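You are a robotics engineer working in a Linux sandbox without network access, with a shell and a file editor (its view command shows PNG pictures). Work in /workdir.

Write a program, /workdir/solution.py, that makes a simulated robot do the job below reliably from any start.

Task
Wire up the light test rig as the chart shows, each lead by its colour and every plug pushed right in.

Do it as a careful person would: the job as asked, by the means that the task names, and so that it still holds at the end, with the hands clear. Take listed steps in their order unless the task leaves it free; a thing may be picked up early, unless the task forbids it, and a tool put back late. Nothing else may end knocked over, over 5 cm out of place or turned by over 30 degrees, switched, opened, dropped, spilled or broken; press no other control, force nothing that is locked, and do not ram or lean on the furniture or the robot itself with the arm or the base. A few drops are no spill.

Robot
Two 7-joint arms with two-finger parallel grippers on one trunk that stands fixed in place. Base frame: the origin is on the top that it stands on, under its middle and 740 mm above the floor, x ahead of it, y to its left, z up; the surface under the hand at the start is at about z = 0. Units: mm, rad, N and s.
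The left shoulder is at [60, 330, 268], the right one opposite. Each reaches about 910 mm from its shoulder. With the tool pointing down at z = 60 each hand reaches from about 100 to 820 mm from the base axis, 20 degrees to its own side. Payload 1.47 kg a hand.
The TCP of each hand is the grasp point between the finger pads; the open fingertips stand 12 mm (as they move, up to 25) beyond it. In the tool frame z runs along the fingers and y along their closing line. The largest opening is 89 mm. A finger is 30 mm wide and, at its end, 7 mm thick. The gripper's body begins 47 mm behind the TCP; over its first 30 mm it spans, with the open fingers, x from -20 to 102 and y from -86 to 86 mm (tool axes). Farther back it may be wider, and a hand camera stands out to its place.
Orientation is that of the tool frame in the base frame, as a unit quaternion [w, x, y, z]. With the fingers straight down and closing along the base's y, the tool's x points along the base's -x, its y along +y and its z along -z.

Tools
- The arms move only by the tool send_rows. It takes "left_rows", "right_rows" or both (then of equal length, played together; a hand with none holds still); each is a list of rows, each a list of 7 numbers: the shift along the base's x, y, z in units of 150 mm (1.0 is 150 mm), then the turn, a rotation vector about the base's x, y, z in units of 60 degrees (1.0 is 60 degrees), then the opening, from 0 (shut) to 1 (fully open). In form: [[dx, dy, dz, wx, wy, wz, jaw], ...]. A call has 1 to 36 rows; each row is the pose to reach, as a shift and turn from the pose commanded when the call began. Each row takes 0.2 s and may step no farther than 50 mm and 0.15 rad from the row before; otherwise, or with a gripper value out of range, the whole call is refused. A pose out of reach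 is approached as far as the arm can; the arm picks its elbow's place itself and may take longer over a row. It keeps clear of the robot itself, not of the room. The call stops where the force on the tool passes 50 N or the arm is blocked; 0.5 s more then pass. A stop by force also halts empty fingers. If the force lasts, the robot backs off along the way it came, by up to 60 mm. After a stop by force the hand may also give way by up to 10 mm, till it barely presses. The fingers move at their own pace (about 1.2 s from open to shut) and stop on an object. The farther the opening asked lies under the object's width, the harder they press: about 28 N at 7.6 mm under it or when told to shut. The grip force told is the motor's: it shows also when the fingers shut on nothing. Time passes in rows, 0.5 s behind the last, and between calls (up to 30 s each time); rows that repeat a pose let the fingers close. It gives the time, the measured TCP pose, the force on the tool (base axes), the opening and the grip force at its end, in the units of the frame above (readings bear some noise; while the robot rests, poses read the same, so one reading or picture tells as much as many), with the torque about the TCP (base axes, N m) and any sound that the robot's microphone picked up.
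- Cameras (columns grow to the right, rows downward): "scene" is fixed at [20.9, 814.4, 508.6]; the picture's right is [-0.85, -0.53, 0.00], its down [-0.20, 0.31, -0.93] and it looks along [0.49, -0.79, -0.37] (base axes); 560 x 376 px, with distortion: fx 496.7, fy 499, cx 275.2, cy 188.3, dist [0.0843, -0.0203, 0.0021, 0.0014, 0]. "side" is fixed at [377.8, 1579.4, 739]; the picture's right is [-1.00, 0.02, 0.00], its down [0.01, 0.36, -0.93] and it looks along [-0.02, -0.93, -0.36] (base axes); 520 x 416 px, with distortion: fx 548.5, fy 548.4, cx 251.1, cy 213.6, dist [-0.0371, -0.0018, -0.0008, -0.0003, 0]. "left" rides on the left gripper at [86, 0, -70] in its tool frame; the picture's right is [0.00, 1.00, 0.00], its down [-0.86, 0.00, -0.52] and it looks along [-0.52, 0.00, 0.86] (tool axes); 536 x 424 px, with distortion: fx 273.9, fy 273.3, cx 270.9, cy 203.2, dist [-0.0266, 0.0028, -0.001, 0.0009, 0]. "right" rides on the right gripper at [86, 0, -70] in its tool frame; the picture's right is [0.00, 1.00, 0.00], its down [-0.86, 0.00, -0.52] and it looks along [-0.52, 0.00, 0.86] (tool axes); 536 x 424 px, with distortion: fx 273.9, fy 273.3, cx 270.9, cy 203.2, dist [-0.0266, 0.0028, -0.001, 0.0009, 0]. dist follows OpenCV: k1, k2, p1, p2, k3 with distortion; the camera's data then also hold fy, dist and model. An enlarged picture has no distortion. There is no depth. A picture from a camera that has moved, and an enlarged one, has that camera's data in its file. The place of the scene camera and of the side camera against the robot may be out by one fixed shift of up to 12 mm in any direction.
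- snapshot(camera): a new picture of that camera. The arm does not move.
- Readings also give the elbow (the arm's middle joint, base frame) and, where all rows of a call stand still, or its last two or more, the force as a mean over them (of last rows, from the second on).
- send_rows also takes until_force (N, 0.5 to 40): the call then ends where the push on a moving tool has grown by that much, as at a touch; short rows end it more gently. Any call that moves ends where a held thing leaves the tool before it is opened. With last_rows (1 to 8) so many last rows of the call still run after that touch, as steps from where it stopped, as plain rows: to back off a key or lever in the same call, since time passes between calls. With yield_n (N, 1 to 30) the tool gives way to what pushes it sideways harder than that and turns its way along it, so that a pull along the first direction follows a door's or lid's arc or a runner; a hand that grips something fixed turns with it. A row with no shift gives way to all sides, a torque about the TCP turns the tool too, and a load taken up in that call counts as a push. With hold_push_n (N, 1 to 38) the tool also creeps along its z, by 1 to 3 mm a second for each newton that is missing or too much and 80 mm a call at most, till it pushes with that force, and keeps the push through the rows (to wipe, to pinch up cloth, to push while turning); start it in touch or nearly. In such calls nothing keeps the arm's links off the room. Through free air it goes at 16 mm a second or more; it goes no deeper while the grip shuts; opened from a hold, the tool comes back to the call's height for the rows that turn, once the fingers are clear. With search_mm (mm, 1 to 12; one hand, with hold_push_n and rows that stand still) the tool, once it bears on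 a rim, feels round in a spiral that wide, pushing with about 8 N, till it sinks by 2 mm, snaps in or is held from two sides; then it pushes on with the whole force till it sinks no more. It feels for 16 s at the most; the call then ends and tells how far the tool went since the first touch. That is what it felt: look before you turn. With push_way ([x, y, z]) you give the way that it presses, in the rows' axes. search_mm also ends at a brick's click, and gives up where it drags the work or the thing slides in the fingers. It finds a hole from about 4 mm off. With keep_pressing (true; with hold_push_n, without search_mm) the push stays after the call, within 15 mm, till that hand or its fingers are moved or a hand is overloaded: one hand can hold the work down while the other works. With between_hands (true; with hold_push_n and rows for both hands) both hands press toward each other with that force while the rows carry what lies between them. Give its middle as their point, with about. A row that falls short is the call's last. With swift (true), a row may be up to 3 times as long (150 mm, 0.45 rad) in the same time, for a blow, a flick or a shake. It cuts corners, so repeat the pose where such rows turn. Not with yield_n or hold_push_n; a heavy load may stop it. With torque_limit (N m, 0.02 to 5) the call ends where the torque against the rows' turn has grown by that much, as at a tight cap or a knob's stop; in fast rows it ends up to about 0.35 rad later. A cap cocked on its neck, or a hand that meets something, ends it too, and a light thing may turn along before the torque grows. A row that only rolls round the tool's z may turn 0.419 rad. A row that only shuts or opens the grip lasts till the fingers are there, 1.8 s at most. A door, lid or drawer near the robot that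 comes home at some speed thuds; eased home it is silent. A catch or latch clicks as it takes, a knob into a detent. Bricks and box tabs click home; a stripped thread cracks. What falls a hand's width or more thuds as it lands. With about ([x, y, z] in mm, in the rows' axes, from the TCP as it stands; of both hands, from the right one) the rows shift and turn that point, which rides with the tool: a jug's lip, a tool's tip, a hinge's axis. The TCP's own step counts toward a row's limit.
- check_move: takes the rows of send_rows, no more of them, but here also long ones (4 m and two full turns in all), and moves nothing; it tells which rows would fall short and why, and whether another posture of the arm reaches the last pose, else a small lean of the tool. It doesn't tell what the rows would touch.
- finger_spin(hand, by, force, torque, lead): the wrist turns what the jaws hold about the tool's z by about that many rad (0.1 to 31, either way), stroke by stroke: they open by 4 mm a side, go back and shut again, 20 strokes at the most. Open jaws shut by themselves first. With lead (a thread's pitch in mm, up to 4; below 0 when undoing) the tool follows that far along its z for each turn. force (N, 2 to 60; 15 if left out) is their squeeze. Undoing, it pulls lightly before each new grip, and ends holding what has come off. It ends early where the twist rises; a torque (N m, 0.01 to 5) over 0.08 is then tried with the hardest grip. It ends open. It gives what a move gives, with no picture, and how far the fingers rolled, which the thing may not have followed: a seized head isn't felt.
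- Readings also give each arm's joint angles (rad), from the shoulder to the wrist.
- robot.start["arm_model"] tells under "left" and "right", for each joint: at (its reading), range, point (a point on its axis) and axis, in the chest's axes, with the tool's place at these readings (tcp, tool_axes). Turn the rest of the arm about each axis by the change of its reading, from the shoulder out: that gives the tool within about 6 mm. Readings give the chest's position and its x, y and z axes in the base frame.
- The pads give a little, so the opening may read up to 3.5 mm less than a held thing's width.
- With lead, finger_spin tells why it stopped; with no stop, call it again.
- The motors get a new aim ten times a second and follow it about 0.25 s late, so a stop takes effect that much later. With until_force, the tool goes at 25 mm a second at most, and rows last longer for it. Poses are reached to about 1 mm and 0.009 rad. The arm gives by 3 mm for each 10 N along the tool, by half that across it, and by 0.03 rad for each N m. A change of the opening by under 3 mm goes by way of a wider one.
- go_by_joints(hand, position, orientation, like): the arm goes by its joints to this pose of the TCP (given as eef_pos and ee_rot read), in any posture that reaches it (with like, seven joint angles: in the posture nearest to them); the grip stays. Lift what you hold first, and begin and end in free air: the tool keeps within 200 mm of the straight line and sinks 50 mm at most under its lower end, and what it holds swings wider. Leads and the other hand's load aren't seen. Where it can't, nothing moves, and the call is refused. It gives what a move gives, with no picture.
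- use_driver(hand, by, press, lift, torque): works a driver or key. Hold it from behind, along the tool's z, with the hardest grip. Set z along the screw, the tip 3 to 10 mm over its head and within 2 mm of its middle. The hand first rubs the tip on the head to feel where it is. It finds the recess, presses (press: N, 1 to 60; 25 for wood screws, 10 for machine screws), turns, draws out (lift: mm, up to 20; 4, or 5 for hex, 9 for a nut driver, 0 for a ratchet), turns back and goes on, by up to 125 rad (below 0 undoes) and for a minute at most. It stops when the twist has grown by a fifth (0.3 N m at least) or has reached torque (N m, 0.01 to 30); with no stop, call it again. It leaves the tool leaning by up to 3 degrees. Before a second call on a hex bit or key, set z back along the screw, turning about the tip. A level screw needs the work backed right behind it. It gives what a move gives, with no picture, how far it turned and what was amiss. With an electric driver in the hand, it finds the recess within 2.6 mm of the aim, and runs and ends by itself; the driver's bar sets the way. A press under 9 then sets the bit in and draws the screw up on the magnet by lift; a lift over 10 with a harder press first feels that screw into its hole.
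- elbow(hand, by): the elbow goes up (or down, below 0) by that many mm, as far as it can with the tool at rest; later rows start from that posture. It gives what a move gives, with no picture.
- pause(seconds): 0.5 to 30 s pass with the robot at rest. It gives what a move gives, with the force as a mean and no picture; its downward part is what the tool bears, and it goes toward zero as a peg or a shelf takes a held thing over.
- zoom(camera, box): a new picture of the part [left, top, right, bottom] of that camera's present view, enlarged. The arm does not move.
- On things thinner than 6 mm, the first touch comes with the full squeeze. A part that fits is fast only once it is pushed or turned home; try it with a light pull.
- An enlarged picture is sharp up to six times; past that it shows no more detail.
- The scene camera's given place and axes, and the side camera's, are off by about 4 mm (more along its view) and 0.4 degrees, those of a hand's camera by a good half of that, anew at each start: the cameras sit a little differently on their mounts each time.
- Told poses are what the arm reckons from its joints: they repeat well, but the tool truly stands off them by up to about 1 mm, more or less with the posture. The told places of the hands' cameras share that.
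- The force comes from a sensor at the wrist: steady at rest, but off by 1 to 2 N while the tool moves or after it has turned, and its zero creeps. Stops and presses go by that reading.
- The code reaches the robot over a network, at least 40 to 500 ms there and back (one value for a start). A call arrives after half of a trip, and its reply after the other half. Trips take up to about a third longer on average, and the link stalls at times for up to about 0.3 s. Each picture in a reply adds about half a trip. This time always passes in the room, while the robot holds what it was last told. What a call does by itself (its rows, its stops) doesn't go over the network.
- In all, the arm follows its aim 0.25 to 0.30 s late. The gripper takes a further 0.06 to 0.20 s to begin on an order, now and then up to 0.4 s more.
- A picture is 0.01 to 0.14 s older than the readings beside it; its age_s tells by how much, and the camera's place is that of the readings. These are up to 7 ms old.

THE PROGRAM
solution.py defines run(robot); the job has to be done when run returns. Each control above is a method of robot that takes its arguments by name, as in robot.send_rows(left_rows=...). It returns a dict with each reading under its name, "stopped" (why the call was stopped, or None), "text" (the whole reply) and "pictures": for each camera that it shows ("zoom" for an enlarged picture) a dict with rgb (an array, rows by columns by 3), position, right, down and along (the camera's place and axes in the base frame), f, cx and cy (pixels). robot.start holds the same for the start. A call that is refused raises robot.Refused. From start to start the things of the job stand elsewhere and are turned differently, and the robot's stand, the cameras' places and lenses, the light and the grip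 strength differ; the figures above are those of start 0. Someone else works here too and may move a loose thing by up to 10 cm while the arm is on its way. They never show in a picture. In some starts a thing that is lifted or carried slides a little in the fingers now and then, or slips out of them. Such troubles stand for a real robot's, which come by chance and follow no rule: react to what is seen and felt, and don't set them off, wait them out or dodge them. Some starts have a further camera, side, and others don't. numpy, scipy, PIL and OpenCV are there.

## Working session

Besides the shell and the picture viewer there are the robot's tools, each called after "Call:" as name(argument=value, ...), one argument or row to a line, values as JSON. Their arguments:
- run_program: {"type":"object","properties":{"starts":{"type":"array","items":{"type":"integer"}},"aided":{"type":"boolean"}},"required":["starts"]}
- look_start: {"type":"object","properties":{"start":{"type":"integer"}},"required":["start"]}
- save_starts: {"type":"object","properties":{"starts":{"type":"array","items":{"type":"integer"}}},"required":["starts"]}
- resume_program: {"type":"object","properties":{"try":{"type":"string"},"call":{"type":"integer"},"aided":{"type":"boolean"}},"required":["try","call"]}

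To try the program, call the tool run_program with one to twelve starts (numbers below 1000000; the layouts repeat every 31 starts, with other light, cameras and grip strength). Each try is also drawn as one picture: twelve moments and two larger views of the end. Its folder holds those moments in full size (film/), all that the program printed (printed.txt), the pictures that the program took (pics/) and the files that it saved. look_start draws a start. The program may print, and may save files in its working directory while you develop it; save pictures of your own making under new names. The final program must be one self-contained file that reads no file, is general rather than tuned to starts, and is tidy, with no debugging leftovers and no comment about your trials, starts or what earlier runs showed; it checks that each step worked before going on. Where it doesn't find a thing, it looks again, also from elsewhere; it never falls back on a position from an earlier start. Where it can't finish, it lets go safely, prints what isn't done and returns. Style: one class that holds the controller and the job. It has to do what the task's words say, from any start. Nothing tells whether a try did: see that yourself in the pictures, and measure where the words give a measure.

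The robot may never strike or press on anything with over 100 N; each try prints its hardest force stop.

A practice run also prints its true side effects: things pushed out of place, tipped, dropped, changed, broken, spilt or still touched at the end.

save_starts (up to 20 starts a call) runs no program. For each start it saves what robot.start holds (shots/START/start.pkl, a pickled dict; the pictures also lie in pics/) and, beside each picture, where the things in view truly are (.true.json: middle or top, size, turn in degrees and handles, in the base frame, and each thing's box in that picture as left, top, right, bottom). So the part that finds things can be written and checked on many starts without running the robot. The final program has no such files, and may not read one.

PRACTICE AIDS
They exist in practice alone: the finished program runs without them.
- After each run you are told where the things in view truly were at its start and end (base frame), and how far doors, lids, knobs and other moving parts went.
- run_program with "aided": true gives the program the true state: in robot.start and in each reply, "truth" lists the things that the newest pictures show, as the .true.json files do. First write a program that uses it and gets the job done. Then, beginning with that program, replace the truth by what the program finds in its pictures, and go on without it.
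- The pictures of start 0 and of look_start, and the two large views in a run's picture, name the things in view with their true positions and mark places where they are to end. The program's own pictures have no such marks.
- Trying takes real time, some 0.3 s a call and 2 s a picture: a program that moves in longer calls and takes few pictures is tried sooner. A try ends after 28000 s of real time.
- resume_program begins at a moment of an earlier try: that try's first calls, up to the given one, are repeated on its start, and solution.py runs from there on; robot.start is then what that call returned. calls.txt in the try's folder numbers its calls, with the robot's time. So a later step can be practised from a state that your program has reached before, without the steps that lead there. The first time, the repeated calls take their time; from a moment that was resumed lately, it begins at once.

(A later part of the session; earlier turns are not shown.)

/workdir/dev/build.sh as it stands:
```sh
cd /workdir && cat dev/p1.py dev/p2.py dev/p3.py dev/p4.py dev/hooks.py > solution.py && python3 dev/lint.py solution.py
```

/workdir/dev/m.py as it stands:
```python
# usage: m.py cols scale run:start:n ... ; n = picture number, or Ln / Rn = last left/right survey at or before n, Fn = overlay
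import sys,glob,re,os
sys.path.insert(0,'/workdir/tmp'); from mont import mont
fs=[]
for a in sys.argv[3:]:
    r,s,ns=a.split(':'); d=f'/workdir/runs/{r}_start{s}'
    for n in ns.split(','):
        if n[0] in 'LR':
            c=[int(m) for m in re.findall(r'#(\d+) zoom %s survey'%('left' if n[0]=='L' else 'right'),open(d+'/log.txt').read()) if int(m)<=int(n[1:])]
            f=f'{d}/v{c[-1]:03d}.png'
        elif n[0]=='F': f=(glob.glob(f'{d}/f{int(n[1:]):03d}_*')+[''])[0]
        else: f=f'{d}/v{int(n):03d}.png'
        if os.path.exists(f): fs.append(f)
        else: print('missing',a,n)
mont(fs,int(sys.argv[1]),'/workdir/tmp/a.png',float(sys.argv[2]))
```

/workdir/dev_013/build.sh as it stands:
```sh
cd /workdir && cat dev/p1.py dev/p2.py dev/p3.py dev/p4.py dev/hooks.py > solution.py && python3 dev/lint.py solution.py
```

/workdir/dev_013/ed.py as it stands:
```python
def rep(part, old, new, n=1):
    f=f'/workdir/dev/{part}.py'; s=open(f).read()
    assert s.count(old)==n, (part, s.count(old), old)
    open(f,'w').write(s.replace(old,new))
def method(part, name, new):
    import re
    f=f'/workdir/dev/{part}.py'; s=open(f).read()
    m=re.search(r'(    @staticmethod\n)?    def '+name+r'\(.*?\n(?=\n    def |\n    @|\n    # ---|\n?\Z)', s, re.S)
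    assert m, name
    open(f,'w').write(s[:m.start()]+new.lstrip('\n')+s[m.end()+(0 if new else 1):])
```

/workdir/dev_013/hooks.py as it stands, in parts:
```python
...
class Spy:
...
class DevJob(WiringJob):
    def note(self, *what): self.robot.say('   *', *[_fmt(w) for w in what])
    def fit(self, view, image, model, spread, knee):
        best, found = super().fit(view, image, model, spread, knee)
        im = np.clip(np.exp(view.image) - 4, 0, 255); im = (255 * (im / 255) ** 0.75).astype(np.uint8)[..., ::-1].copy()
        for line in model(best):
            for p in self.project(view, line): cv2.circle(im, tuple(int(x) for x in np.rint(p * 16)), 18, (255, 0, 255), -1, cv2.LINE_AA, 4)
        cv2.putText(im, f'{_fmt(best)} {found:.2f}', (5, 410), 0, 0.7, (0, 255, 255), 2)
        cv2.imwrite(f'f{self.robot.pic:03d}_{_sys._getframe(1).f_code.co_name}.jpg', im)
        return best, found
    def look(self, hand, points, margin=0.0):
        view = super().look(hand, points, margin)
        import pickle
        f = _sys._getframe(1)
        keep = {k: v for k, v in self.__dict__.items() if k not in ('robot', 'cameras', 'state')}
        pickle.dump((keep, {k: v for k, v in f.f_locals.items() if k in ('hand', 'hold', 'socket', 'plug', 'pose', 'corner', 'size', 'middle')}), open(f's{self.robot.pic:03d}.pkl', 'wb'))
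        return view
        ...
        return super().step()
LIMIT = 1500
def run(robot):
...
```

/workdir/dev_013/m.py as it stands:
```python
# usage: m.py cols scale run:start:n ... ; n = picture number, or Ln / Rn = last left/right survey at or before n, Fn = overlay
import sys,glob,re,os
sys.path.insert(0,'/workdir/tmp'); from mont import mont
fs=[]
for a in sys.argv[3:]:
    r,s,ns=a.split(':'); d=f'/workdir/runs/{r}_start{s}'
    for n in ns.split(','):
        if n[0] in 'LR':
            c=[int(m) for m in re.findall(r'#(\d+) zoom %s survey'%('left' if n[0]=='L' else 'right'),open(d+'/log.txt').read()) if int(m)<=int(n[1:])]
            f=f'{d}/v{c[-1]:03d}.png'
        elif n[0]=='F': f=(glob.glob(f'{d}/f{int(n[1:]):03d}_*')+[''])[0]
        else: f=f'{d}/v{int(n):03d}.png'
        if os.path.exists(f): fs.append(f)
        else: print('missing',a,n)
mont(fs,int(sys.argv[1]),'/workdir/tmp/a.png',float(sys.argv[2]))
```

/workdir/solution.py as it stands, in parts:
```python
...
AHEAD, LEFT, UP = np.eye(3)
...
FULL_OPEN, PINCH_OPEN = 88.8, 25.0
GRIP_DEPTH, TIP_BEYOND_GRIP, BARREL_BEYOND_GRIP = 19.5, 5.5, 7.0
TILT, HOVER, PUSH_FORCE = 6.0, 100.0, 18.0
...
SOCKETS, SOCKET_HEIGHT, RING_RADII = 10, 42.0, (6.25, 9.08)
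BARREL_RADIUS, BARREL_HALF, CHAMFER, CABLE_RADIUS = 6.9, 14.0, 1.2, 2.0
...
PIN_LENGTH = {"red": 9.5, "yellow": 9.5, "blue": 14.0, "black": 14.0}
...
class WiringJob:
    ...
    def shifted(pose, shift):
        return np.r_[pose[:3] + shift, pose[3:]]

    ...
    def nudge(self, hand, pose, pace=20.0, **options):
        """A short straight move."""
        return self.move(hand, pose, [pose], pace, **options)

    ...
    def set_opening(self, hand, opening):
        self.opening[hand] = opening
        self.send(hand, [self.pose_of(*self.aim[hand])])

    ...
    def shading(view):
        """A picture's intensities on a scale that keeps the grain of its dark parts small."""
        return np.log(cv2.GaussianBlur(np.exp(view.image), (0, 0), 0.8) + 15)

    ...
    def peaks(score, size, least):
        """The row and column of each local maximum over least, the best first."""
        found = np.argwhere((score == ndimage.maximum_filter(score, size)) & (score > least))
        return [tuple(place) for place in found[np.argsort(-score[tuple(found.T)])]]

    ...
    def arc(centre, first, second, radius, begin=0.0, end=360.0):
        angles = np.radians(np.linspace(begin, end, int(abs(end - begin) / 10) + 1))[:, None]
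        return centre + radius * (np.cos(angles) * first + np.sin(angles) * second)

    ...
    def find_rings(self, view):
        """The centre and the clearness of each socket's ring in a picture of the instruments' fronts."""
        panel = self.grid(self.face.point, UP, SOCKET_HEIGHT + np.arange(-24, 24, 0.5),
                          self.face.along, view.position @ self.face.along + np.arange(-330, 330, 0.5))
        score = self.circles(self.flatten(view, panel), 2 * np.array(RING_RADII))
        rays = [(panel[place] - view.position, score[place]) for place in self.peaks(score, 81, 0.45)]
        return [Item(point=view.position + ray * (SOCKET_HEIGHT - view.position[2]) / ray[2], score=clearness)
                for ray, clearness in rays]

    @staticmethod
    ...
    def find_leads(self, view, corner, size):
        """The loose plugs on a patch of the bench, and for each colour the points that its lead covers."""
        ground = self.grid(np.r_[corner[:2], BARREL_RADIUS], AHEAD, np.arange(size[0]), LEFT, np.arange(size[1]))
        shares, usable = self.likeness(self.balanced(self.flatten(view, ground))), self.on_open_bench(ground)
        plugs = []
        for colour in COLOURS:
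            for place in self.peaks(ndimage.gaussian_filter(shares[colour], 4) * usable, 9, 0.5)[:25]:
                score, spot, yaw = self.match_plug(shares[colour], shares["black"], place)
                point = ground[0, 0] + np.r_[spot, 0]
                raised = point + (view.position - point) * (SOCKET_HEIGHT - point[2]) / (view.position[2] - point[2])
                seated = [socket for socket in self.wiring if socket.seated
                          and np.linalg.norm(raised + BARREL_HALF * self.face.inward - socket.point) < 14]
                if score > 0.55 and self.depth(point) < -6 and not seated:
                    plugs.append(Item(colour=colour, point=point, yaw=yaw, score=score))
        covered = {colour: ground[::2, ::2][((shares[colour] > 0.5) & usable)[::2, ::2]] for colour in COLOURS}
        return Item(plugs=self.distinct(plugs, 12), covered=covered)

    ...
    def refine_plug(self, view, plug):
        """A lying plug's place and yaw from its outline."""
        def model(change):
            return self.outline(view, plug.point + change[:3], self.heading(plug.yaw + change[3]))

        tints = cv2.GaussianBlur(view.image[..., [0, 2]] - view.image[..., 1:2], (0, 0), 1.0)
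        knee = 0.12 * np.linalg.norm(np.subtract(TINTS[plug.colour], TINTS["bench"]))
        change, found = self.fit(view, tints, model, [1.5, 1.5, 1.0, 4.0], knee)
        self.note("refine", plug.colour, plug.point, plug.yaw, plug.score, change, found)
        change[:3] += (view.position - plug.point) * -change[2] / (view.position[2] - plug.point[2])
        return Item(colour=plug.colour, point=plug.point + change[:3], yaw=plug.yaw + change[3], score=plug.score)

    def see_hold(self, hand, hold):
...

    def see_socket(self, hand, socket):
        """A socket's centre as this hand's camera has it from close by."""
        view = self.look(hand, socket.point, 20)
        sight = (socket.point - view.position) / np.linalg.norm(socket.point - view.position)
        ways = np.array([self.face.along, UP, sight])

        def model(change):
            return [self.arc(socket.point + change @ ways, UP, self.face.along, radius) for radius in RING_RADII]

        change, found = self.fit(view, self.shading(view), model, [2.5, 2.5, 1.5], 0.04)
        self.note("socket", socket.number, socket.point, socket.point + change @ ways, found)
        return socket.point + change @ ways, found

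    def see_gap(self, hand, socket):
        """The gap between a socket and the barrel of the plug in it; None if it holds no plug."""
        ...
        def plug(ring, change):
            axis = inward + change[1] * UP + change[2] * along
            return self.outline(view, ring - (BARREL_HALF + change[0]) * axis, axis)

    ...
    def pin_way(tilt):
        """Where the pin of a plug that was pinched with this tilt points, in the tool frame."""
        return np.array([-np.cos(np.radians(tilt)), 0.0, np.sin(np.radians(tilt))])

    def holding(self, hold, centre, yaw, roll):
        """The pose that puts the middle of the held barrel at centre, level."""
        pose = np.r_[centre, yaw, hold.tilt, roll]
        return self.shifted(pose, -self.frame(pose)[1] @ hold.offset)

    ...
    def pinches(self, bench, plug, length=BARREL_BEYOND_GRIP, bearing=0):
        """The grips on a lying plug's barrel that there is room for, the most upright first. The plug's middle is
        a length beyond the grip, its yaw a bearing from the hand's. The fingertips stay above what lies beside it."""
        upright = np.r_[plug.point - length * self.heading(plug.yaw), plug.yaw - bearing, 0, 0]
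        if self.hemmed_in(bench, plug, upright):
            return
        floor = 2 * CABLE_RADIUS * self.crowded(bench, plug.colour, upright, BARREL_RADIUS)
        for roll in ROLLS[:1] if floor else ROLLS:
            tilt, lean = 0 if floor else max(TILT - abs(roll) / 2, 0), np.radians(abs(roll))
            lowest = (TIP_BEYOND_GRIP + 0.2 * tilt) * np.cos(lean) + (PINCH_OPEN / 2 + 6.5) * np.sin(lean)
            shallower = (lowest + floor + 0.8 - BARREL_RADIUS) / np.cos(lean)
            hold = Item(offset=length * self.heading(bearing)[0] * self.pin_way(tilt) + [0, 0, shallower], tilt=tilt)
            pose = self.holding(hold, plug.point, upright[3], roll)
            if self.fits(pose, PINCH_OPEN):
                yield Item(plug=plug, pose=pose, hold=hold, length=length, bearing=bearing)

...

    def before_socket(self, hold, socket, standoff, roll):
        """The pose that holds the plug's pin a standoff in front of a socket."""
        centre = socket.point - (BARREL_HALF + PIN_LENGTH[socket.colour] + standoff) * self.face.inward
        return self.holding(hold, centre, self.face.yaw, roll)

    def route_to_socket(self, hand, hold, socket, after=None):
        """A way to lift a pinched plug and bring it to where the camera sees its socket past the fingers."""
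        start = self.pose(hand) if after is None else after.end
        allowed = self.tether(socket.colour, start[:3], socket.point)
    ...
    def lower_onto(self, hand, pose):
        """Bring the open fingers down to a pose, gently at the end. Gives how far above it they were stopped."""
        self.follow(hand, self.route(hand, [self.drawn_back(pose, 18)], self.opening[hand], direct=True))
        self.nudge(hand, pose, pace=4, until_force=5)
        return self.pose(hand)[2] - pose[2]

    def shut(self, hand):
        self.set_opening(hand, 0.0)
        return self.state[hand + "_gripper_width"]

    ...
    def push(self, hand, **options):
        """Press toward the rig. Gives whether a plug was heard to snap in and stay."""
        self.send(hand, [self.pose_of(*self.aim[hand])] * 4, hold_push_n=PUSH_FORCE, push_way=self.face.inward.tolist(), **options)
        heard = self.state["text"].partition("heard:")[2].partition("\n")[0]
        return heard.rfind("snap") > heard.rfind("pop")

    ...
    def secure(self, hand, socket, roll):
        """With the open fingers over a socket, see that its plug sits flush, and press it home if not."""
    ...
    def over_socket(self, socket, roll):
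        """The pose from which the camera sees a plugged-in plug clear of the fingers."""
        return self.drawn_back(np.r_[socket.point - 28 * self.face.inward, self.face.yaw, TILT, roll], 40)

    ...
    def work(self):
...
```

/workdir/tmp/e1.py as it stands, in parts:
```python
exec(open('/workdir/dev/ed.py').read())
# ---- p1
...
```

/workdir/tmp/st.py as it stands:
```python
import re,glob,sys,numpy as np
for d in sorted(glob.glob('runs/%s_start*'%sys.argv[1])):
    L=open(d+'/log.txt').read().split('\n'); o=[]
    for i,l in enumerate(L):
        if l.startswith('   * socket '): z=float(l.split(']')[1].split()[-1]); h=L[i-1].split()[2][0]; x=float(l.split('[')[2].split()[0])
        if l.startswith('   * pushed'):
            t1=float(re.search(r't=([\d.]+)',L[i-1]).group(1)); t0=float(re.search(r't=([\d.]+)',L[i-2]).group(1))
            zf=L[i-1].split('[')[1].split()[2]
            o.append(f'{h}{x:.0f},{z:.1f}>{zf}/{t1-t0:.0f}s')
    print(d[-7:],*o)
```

```bash
cd /workdir && cat > tmp/e2.py <<'E'
exec(open('/workdir/dev/ed.py').read())
method('p3','see_socket','''
    def see_socket(self, hand, socket):
        """A socket's centre as this hand's camera has it from close by."""
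        view = self.look(hand, socket.point, 20)
        sight = (socket.point - view.position) / np.linalg.norm(socket.point - view.position)
        ways = np.array([self.face.along, UP, sight])

        def model(change):
            return [self.arc(socket.point + change @ ways, UP, self.face.along, radius) for radius in RING_RADII]

        change, found = self.fit(view, self.shading(view), model, [2.5, 2.5, 2.5], 0.04)
        self.note("socket", socket.number, socket.point, socket.point + change @ ways, found)
        return self.at_height(view, socket.point + change @ ways, SOCKET_HEIGHT), found
''')
rep('p3','''    @staticmethod
    def grid(''','''    @staticmethod
    def at_height(view, point, height):
        """Where the line of sight through a point is at a given height."""
        return point + (view.position - point) * (height - point[2]) / (view.position[2] - point[2])

    @staticmethod
    def grid(''')
rep('p3','''        rays = [(panel[place] - view.position, score[place]) for place in self.peaks(score, 81, 0.45)]
        return [Item(point=view.position + ray * (SOCKET_HEIGHT - view.position[2]) / ray[2], score=clearness)
                for ray, clearness in rays]
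''','''        return [Item(point=self.at_height(view, panel[place], SOCKET_HEIGHT), score=score[place])
                for place in self.peaks(score, 81, 0.45)]
''')
rep('p3','''                raised = point + (view.position - point) * (SOCKET_HEIGHT - point[2]) / (view.position[2] - point[2])
                seated = [socket for socket in self.wiring if socket.seated
                          and np.linalg.norm(raised + BARREL_HALF * self.face.inward - socket.point) < 14]
''','''                front = self.at_height(view, point, SOCKET_HEIGHT) + BARREL_HALF * self.face.inward
                seated = any(socket.seated and np.linalg.norm(front - socket.point) < 14 for socket in self.wiring)
''')
rep('p3','''        change[:3] += (view.position - plug.point) * -change[2] / (view.position[2] - plug.point[2])
        return Item(colour=plug.colour, point=plug.point + change[:3], yaw=plug.yaw + change[3], score=plug.score)
''','''        point = self.at_height(view, plug.point + change[:3], BARREL_RADIUS)
        return Item(colour=plug.colour, point=point, yaw=plug.yaw + change[3], score=plug.score)
''')
rep('p4','''0 if floor else max(TILT - abs(roll) / 2, 0)''','''2 if floor else max(TILT - abs(roll) / 2, 0)''')
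method('p4','before_socket','''
    def before_socket(self, hold, socket, standoff, roll):
        """The pose that holds the plug's pin a standoff in front of a socket. An upright hand leans back a little,
        as much as it gives way in the push."""
        pin = Item(offset=hold.offset + (BARREL_HALF + PIN_LENGTH[socket.colour]) * self.pin_way(hold.tilt),
                   tilt=np.clip(TILT, hold.tilt, hold.tilt + 3))
        return self.holding(pin, socket.point - standoff * self.face.inward, self.face.yaw, roll)
''')
rep('p4','"""The pose that puts the middle of the held barrel at centre, level."""','"""The pose that puts the held point at centre."""')
E
python3 tmp/e2.py; sed -i 's/LIMIT = 1500/LIMIT = 1300/' dev/hooks.py; sh dev/build.sh; cat >> solution.py <<'E'

class Exp(DevJob):
    count = 0
    def crowded(self, bench, colour, pose, radius):
        return True if radius > 5 else super().crowded(bench, colour, pose, radius)
    def leads(self, bench):
        return [l for l in super().leads(bench) if l.colour in ('blue', 'black')]
    def step(self):
        self.count += 1
        return self.count > 6 or super().step()
    def plug_in(self, bench, plan):
        super().plug_in(bench, plan)
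        hand, socket = plan.hand, plan.socket
        if not socket.seated: return
        roll = self.pose(hand)[5]
        hold = Item(offset=(BARREL_BEYOND_GRIP + 1) * self.pin_way(TILT) - [0, 0, 3], tilt=TILT)
        for k, d in enumerate((4.5, 4.5, 4.5)):
            pose = self.before_socket(hold, socket, k - PIN_LENGTH[socket.colour], roll)
            self.lower_onto(hand, pose); self.shut(hand)
            self.nudge(hand, self.shifted(pose, -d * self.face.inward), pace=1)
            self.set_opening(hand, PINCH_OPEN)
            self.nudge(hand, self.over_socket(socket, roll))
            self.see_gap(hand, socket)
        self.secure(hand, socket, roll)
    def inspect(self, sockets): pass
def run(robot):
    spy = Spy(robot); spy.job = Exp(spy); spy.job.work()
E
grep -h "refine" runs/013_start*/log.txt | awk '{print $3, $11}' | tr '\n' ';'
```

```text
red -0.3;red -0.2;blue -0.2;blue -0.4;black -0.9;black -0.09;yellow -0.17;yellow -0.7;yellow -0.9;red -1.0;blue -1.0;blue -0.6;black 0.05;red -0.09;black -0.3;yellow -1.0;yellow -0.3;yellow 0.00;red -0.12;blue 0.00;blue 0.03;blue -0.03;yellow -0.16;yellow -0.2;red -0.7;black -0.3;black 0.2;red -0.8;blue -0.05;red 0.00;blue -0.5;yellow -0.16;yellow -0.14;black -0.5;black -1.3;red 0.4;red 0.00;red 0.19;blue -0.19;blue -0.2;yellow -0.4;yellow -0.6;black -0.8;black -0.2;blue -0.11;blue -0.7;black -0.7;black 0.02;yellow -0.3;yellow -0.4;red -0.3;
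```

Call:
run_program(
  starts=[36,39],
  aided=true,
)

```text
start 36: the program ran to its end; ended at 326 s after 198 calls; force stops 0; side effects: none; picture: runs/015_start36/film.png
truly, at the start (base frame, mm): red lead middle [193.0, -145.0, 3.0]; red plug middle [137.0, -53.0, 7.0], turned 20.0 degrees; red plug middle [175.0, -39.0, 7.0], turned 21.0 degrees; yellow lead middle [282.0, 194.0, 3.0]; yellow plug middle [263.0, 89.0, 7.0], turned 0.0 degrees; yellow plug middle [303.0, 89.0, 7.0], turned -170.0 degrees; blue lead middle [307.0, -106.0, 3.0]; blue plug middle [255.0, -14.0, 7.0], turned -153.0 degrees; blue plug middle [291.0, 4.0, 7.0], turned 27.0 degrees; black lead middle [211.0, 283.0, 2.0]; black plug middle [124.0, 139.0, 7.0], turned -25.0 degrees; black plug middle [160.0, 123.0, 7.0], turned -25.0 degrees; cartridge fuse middle [273.0, 504.0, 19.0], turned -90.0 degrees; cartridge fuse middle [228.0, 504.0, 19.0], turned -90.0 degrees
truly, at the end (base frame, mm): red lead middle [183.0, -148.0, 3.0]; red plug middle [136.0, -53.0, 7.0], turned -165.0 degrees; red plug middle [175.0, -41.0, 7.0], turned -164.0 degrees; yellow lead middle [282.0, 194.0, 3.0]; yellow plug middle [263.0, 89.0, 7.0], turned 0.0 degrees; yellow plug middle [303.0, 89.0, 7.0], turned -170.0 degrees; blue lead middle [251.0, -191.0, 22.0]; blue plug middle [343.0, -240.0, 42.0], turned -84.0 degrees; blue plug middle [343.0, -130.0, 42.0], turned -86.0 degrees; black lead middle [214.0, -106.0, 20.0]; black plug middle [340.0, -300.0, 42.0], turned 94.0 degrees; black plug middle [343.0, 90.0, 42.0], turned 96.0 degrees
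Not done: the red plug is not in socket 1 from the left.
Not done: the red plug is not in socket 3 from the left.
Not done: the yellow plug is not in socket 4 from the left.
Not done: the yellow plug is not in socket 6 from the left.

start 39: the program ran to its end; ended at 284 s after 213 calls; force stops 0; side effects: none; picture: runs/015_start39/film.png
truly, at the start (base frame, mm): red lead middle [118.0, -173.0, 3.0]; red plug middle [85.0, -71.0, 7.0], turned 6.0 degrees; red plug middle [125.0, -66.0, 7.0], turned 7.0 degrees; yellow lead middle [349.0, 230.0, 3.0]; yellow plug middle [305.0, 133.0, 7.0], turned -14.0 degrees; yellow plug middle [344.0, 123.0, 7.0], turned 176.0 degrees; blue lead middle [289.0, -258.0, 3.0]; blue plug middle [268.0, -151.0, 7.0], turned -178.0 degrees; blue plug middle [308.0, -151.0, 7.0], turned 0.0 degrees; black lead middle [220.0, 159.0, 2.0]; black plug middle [187.0, 11.0, 7.0], turned -33.0 degrees; black plug middle [221.0, -10.0, 7.0], turned -33.0 degrees; cartridge fuse middle [323.0, 404.0, 19.0], turned -90.0 degrees
truly, at the end (base frame, mm): red lead middle [123.0, -174.0, 3.0]; red plug middle [85.0, -71.0, 7.0], turned -174.0 degrees; red plug middle [154.0, -68.0, 7.0], turned 174.0 degrees; yellow lead middle [349.0, 230.0, 3.0]; yellow plug middle [305.0, 133.0, 7.0], turned -14.0 degrees; yellow plug middle [344.0, 123.0, 7.0], turned 176.0 degrees; blue lead middle [290.0, -285.0, 22.0]; blue plug middle [393.0, -230.0, 42.0], turned -87.0 degrees; blue plug middle [393.0, -340.0, 42.0], turned -88.0 degrees; black lead middle [264.0, -212.0, 16.0]; black plug middle [390.0, -400.0, 42.0], turned -91.0 degrees; black plug middle [393.0, -10.0, 42.0], turned -113.0 degrees
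Not done: the red plug is not in socket 1 from the left.
Not done: the red plug is not in socket 3 from the left.
Not done: the yellow plug is not in socket 4 from the left.
Not done: the yellow plug is not in socket 6 from the left.
```

```bash
cd /workdir && python3 dev/sum.py 015 | cut -c1-250; python3 tmp/st.py 015; grep -h -A1 "see_gap" runs/015_start*/log.txt | grep -v "^--" | paste - - | sed -E 's/zoom (left|right) see_gap[<a-z]*//; s/ plug//; s/\.0//g' | cut -c1-130
```

```text
== 015_start36
#27 plan left blue [258 -14 6] [261 -20 10 115 2 0] 9 24 S0.64 H[-0.11 0.3 -0.5 -0.4] 0.74 PT13.4(0.3 2.3) G9:0.2/63 G9:0.4/64 G9:0.4/64 G9:0.4/63 G9:0.4/64
#70 plan left blue [274 -37 6] [273 -44 10 85 2 0] 8 19 S0.69 H[-0.3 0.7 0.06 -0.8] 0.69 PT14.4(0.9 1.9) G8:0.8/61 G8:0.8/61 G8:0.7/61 G8:0.7/62 G8:0.8/61
#112 plan right black [124 137 6] [127 144 10 -115 2 0] 10 31 S0.49 H[-0.6 0.7 -0.07 -0.3] 0.68 PT15.9(0.5 1.5) G10:0.2/66 G10:0.7/67 G10:0.9/65 G10:0.6/62 G10:0.8/61
#154 plan right black [193 126 6] [188 120 10 50 2 0] 5 15 S0.69 H[-0.11 -0.00 -0.13 -0.9] 0.62 PT14.9(-0.19 1.7) G5:0.15/73 G5:0.19/73 G5:0.2/73 G5:0.5/73 G5:0.5/73 #198 idle 1 
 t=324.0 (581
== 015_start39
#29 plan left blue [306 -155 6] [306 -162 10 90 2 0] 9 26 S0.54 H[-0.7 0.11 0.3 -0.4] 0.75 PT15.6(0.4 0.8) G9:0.3/64 G9:0.16/64 G9:0.3/65 G9:0.4/65 G9:0.4/65
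#75 plan left blue [265 -174 6] [263 -181 10 75 2 0] 8 18 S0.75 H[-1.1 -0.03 -0.5 -0.14] 0.69 PT14.9(-0.18 1.4) G8:0.7/63 G8:0.8/63 G8:0.8/64 G8:0.5/63 G8:0.5/64
#119 plan right black [185 11 6] [189 17 10 -125 2 0] 10 33 S0.66 H[0.9 0.4 0.4 0.12] 0.67 PT14.5(0.3 2.9) G10:0.4/67 G10:0.8/67 G10:0.8/66 G10:0.9/64 G10:0.9/65
#164 plan right black [247 -15 6] [240 -13 10 -15 2 0] 5 11 S0.68 H[0.6 -0.00 -0.03 0.4] 0.64 PT14.3(-0.09 2.2) G5:0.3/66 G5:0.2/66 G5:0.3/66 G5:0.4/66 G5:0.5/66 #211 idle 1 
 t=283.8 (550
start36 l352,45.7>45.7/4s l351,46.3>45.9/4s r352,43.7>45.6/4s r350,44.9>45.7/4s
start39 l401,45.1>45.0/4s l400,45.6>45.3/4s r400,46.1>46.1/5s r400,45.8>45.5/4s
#43  [('blue', [343, -240, 42], -91, 90)]	   * gap 9 [0.3 0.4 -00 0.2 01 00] 0.63
#50  [('blue', [343, -240, 42], -86, 90)]	   * gap 9 [-0.11 0.2 0.5 0.4 -00 -01] 0.64
#57  [('blue', [343, -240, 42], -84, 91)]	   * gap 9 [-06 0.17 0.12 0.4 -00 00] 0.64
#64  [('blue', [343, -240, 42], -82, 91)]	   * gap 9 [-03 0.4 0.4 0.4 00 00] 0.63
#66  [('blue', [343, -240, 42], -82, 91)]	   * gap 9 [-0.3 0.3 0.7 0.4 01 -00] 0.64
#85  [('blue', [343, -130, 42], -92, 90)]	   * gap 8 [-0.3 03 1.2 0.8 -01 -00] 0.61
#92  [('blue', [343, -130, 42], -88, 90)]	   * gap 8 [-0.3 04 1.1 0.8 00 -00] 0.61
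#99  [('blue', [343, -130, 42], -87, 91)]	   * gap 8 [-0.19 0.3 0.6 0.7 01 -00] 0.61
#106  [('blue', [343, -130, 42], -86, 91)]	   * gap 8 [-0.20 0.14 0.7 0.7 01 00] 0.62
#108  [('blue', [343, -130, 42], -86, 91)]	   * gap 8 [-0.12 07 0.9 0.8 01 00] 0.61
#127  [('black', [343, -300, 42], 89, 90)]	   * gap 10 [0.4 -00 0.4 0.2 -02 -01] 0.66
#134  [('black', [342, -300, 42], 92, 90)]	   * gap 10 [04 06 0.6 0.7 00 -01] 0.67
#141  [('black', [341, -300, 42], 93, 91)]	   * gap 10 [-0.3 0.2 0.9 0.9 02 -01] 0.65
#148  [('black', [340, -300, 42], 94, 91)]	   * gap 10 [-0.12 0.3 0.3 0.6 02 -00] 0.62
#150  [('black', [340, -300, 42], 94, 91)]	   * gap 10 [-0.6 0.3 0.6 0.8 03 -01] 0.61
#171  [('yellow', [303, 89, 7], -170, 90), ('black plug', [343, 90, 42], 89, 90)]	   * gap 5 [0.9 04 -0.4 0.15 00 00] 0.73
#178  [('yellow', [303, 89, 7], -170, 90), ('black plug', [343, 90, 42], 91, 90)]	   * gap 5 [0.7 08 -06 0.19 00 00] 0.73
#185  [('yellow', [303, 89, 7], -170, 90), ('black plug', [343, 90, 42], 94, 90)]	   * gap 5 [0.2 0.11 0.4 0.2 00 -00] 0.73
#192  [('yellow', [303, 89, 7], -170, 90), ('black plug', [343, 90, 42], 96, 91)]	   * gap 5 [1 0.12 04 0.5 -00 00] 0.73
#194  [('yellow', [303, 89, 7], -170, 90), ('black plug', [343, 90, 42], 96, 91)]	   * gap 5 [1.1 0.11 -0.2 0.5 -00 -00] 0.73
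#46  [('blue', [393, -340, 42], -92, 90)]	   * gap 9 [-0.4 0.12 0.6 0.3 -01 -00] 0.64
#53  [('blue', [393, -340, 42], -92, 90)]	   * gap 9 [-0.14 -0.2 0.8 0.16 -02 -01] 0.64
#60  [('blue', [393, -340, 42], -91, 90)]	   * gap 9 [01 -0.17 0.6 0.3 -01 -00] 0.65
#67  [('blue', [393, -340, 42], -88, 90)]	   * gap 9 [-0.3 07 0.8 0.4 -01 -00] 0.65
#69  [('blue', [393, -340, 42], -88, 90)]	   * gap 9 [-0.3 07 0.8 0.4 -01 -00] 0.65
#90  [('blue', [393, -230, 42], -89, 90)]	   * gap 8 [-0.5 -03 0.5 0.7 -01 00] 0.63
#97  [('blue', [393, -230, 42], -87, 91)]	   * gap 8 [-0.20 -0.13 0.9 0.8 -03 00] 0.63
#104  [('blue', [393, -230, 42], -87, 91)]	   * gap 8 [-0.3 -01 0.6 0.8 -01 -00] 0.64
#111  [('blue', [393, -230, 42], -87, 91)]	   * gap 8 [-0.3 -0.5 0.9 0.5 00 -01] 0.63
#113  [('blue', [393, -230, 42], -87, 91)]	   * gap 8 [-0.6 -0.2 0.8 0.5 -00 -01] 0.64
#134  [('black', [393, -400, 42], -90, 90)]	   * gap 10 [0.4 -0.3 -0.3 0.4 -02 00] 0.67
#141  [('black', [392, -400, 42], -91, 90)]	   * gap 10 [-0.4 -0.10 0.5 0.8 01 -00] 0.67
#148  [('black', [391, -400, 42], -89, 90)]	   * gap 10 [-0.6 -0.3 0.8 0.8 -00 01] 0.66
#155  [('black', [390, -400, 42], -90, 90)]	   * gap 10 [-0.16 -0.3 0.3 0.9 -01 00] 0.64
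#157  [('black', [390, -400, 42], -90, 90)]	   * gap 10 [-0.2 -0.3 0.5 0.9 00 00] 0.65
#181  [('black', [393, -10, 42], -106, 90)]	   * gap 5 [0.8 -0.10 -0.4 0.3 -01 01] 0.66
#188  [('black', [393, -10, 42], -111, 91)]	   * gap 5 [-0.2 -0.10 0.5 0.2 -00 -00] 0.66
#195  [('black', [393, -10, 42], -113, 91)]	   * gap 5 [0.5 -0.12 -0.14 0.3 00 -00] 0.66
#202  [('black', [393, -10, 42], -113, 91)]	   * gap 5 [0.4 -0.3 -07 0.4 01 -01] 0.66
#204  [('black', [393, -10, 42], -113, 91)]	   * gap 5 [09 -0.15 0.17 0.5 -00 -00] 0.66
```

```bash
cd /workdir && python3 dev/m.py 3 1.0 015:36:F127,F141,F148 015:39:F134,F155,F90
```

```text
(no output)
```

View /workdir/tmp/a.png

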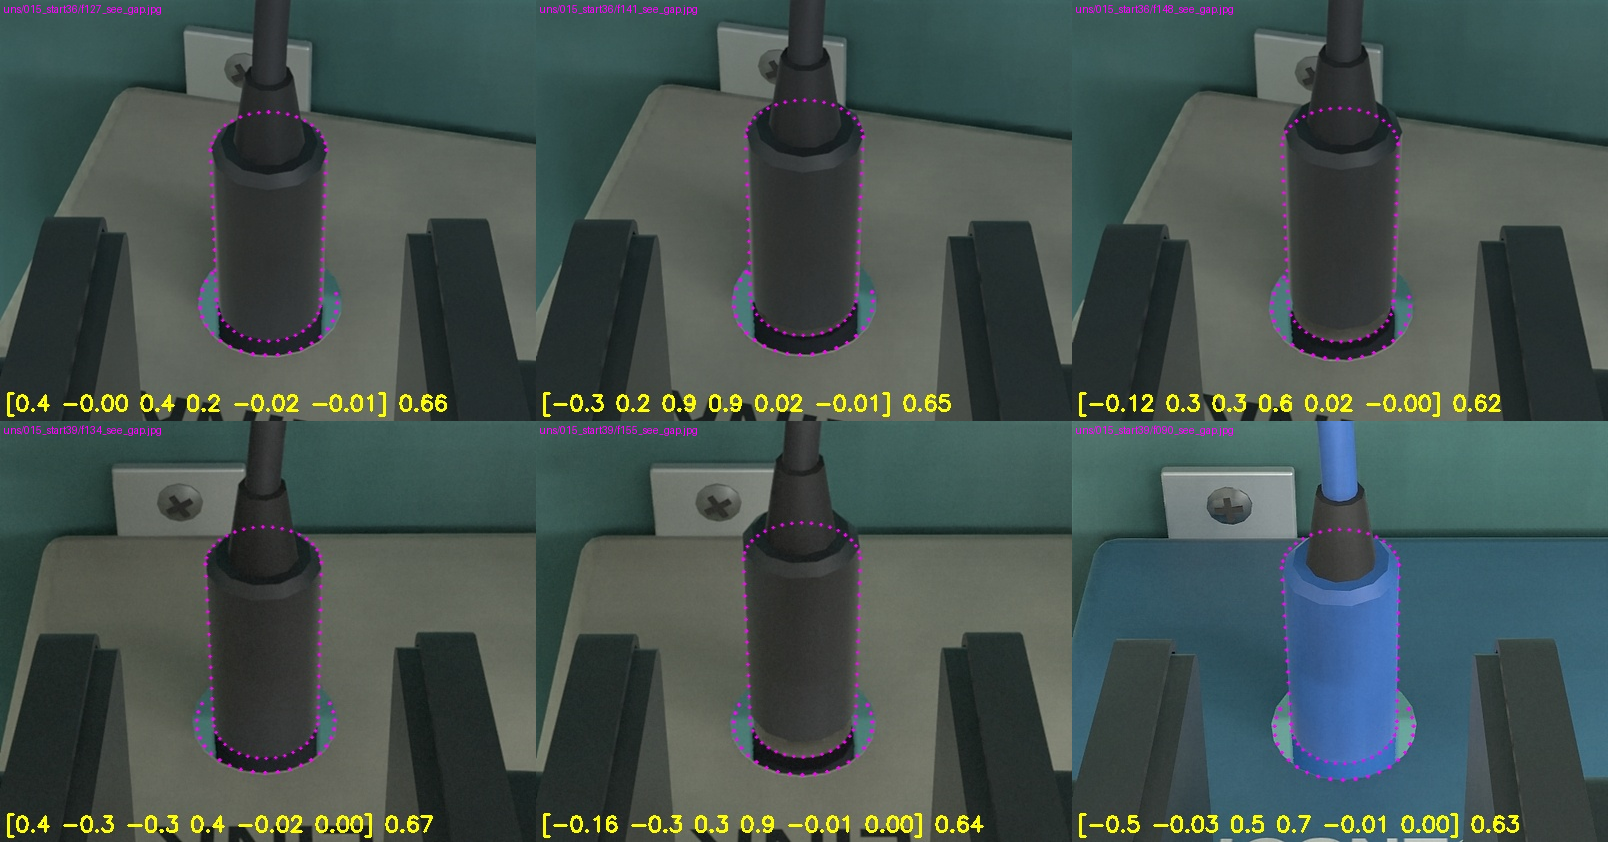

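```bash
cd /workdir && grep "bench (" runs/013_start8/log.txt | sed -E 's/\((blue|black|yellow) [^)]*\)//g' | tr -s ' ' | cut -c1-200; python3 dev/m.py 3 1.0 013:8:R29,R153,R205
```

```text
 * bench (red [126.5 -68.0] 95.00 1.39) (red [84.5 -71.5] 100.00 1.38) 
 * bench (red [126.5 -66.5] 95.00 1.39) (red [84.5 -71.5] 100.00 1.38) 
 * bench (red [126.5 -68.0] 95.00 1.39) (red [84.5 -73.0] 100.00 1.38) 
 * bench (red [128.0 -89.0] 85.00 1.17) 
 * bench (red [144.5 -75.5] 90.00 1.22)
 * bench (red [144.5 -75.5] 90.00 1.21) 
 * bench (red [144.5 -75.5] 90.00 1.21)
 * bench (red [143.5 -75.5] 90.00 1.21) 
 * bench (red [143.0 -77.0] 90.00 1.18) (red [143.0 -121.0] -60.00 0.57) 
 * bench (red [152.0 -66.0] 55.00 1.39) (red [169.0 -108.0] 5.00 1.37) (red [130.0 -111.0] 175.00 0.61) 
```

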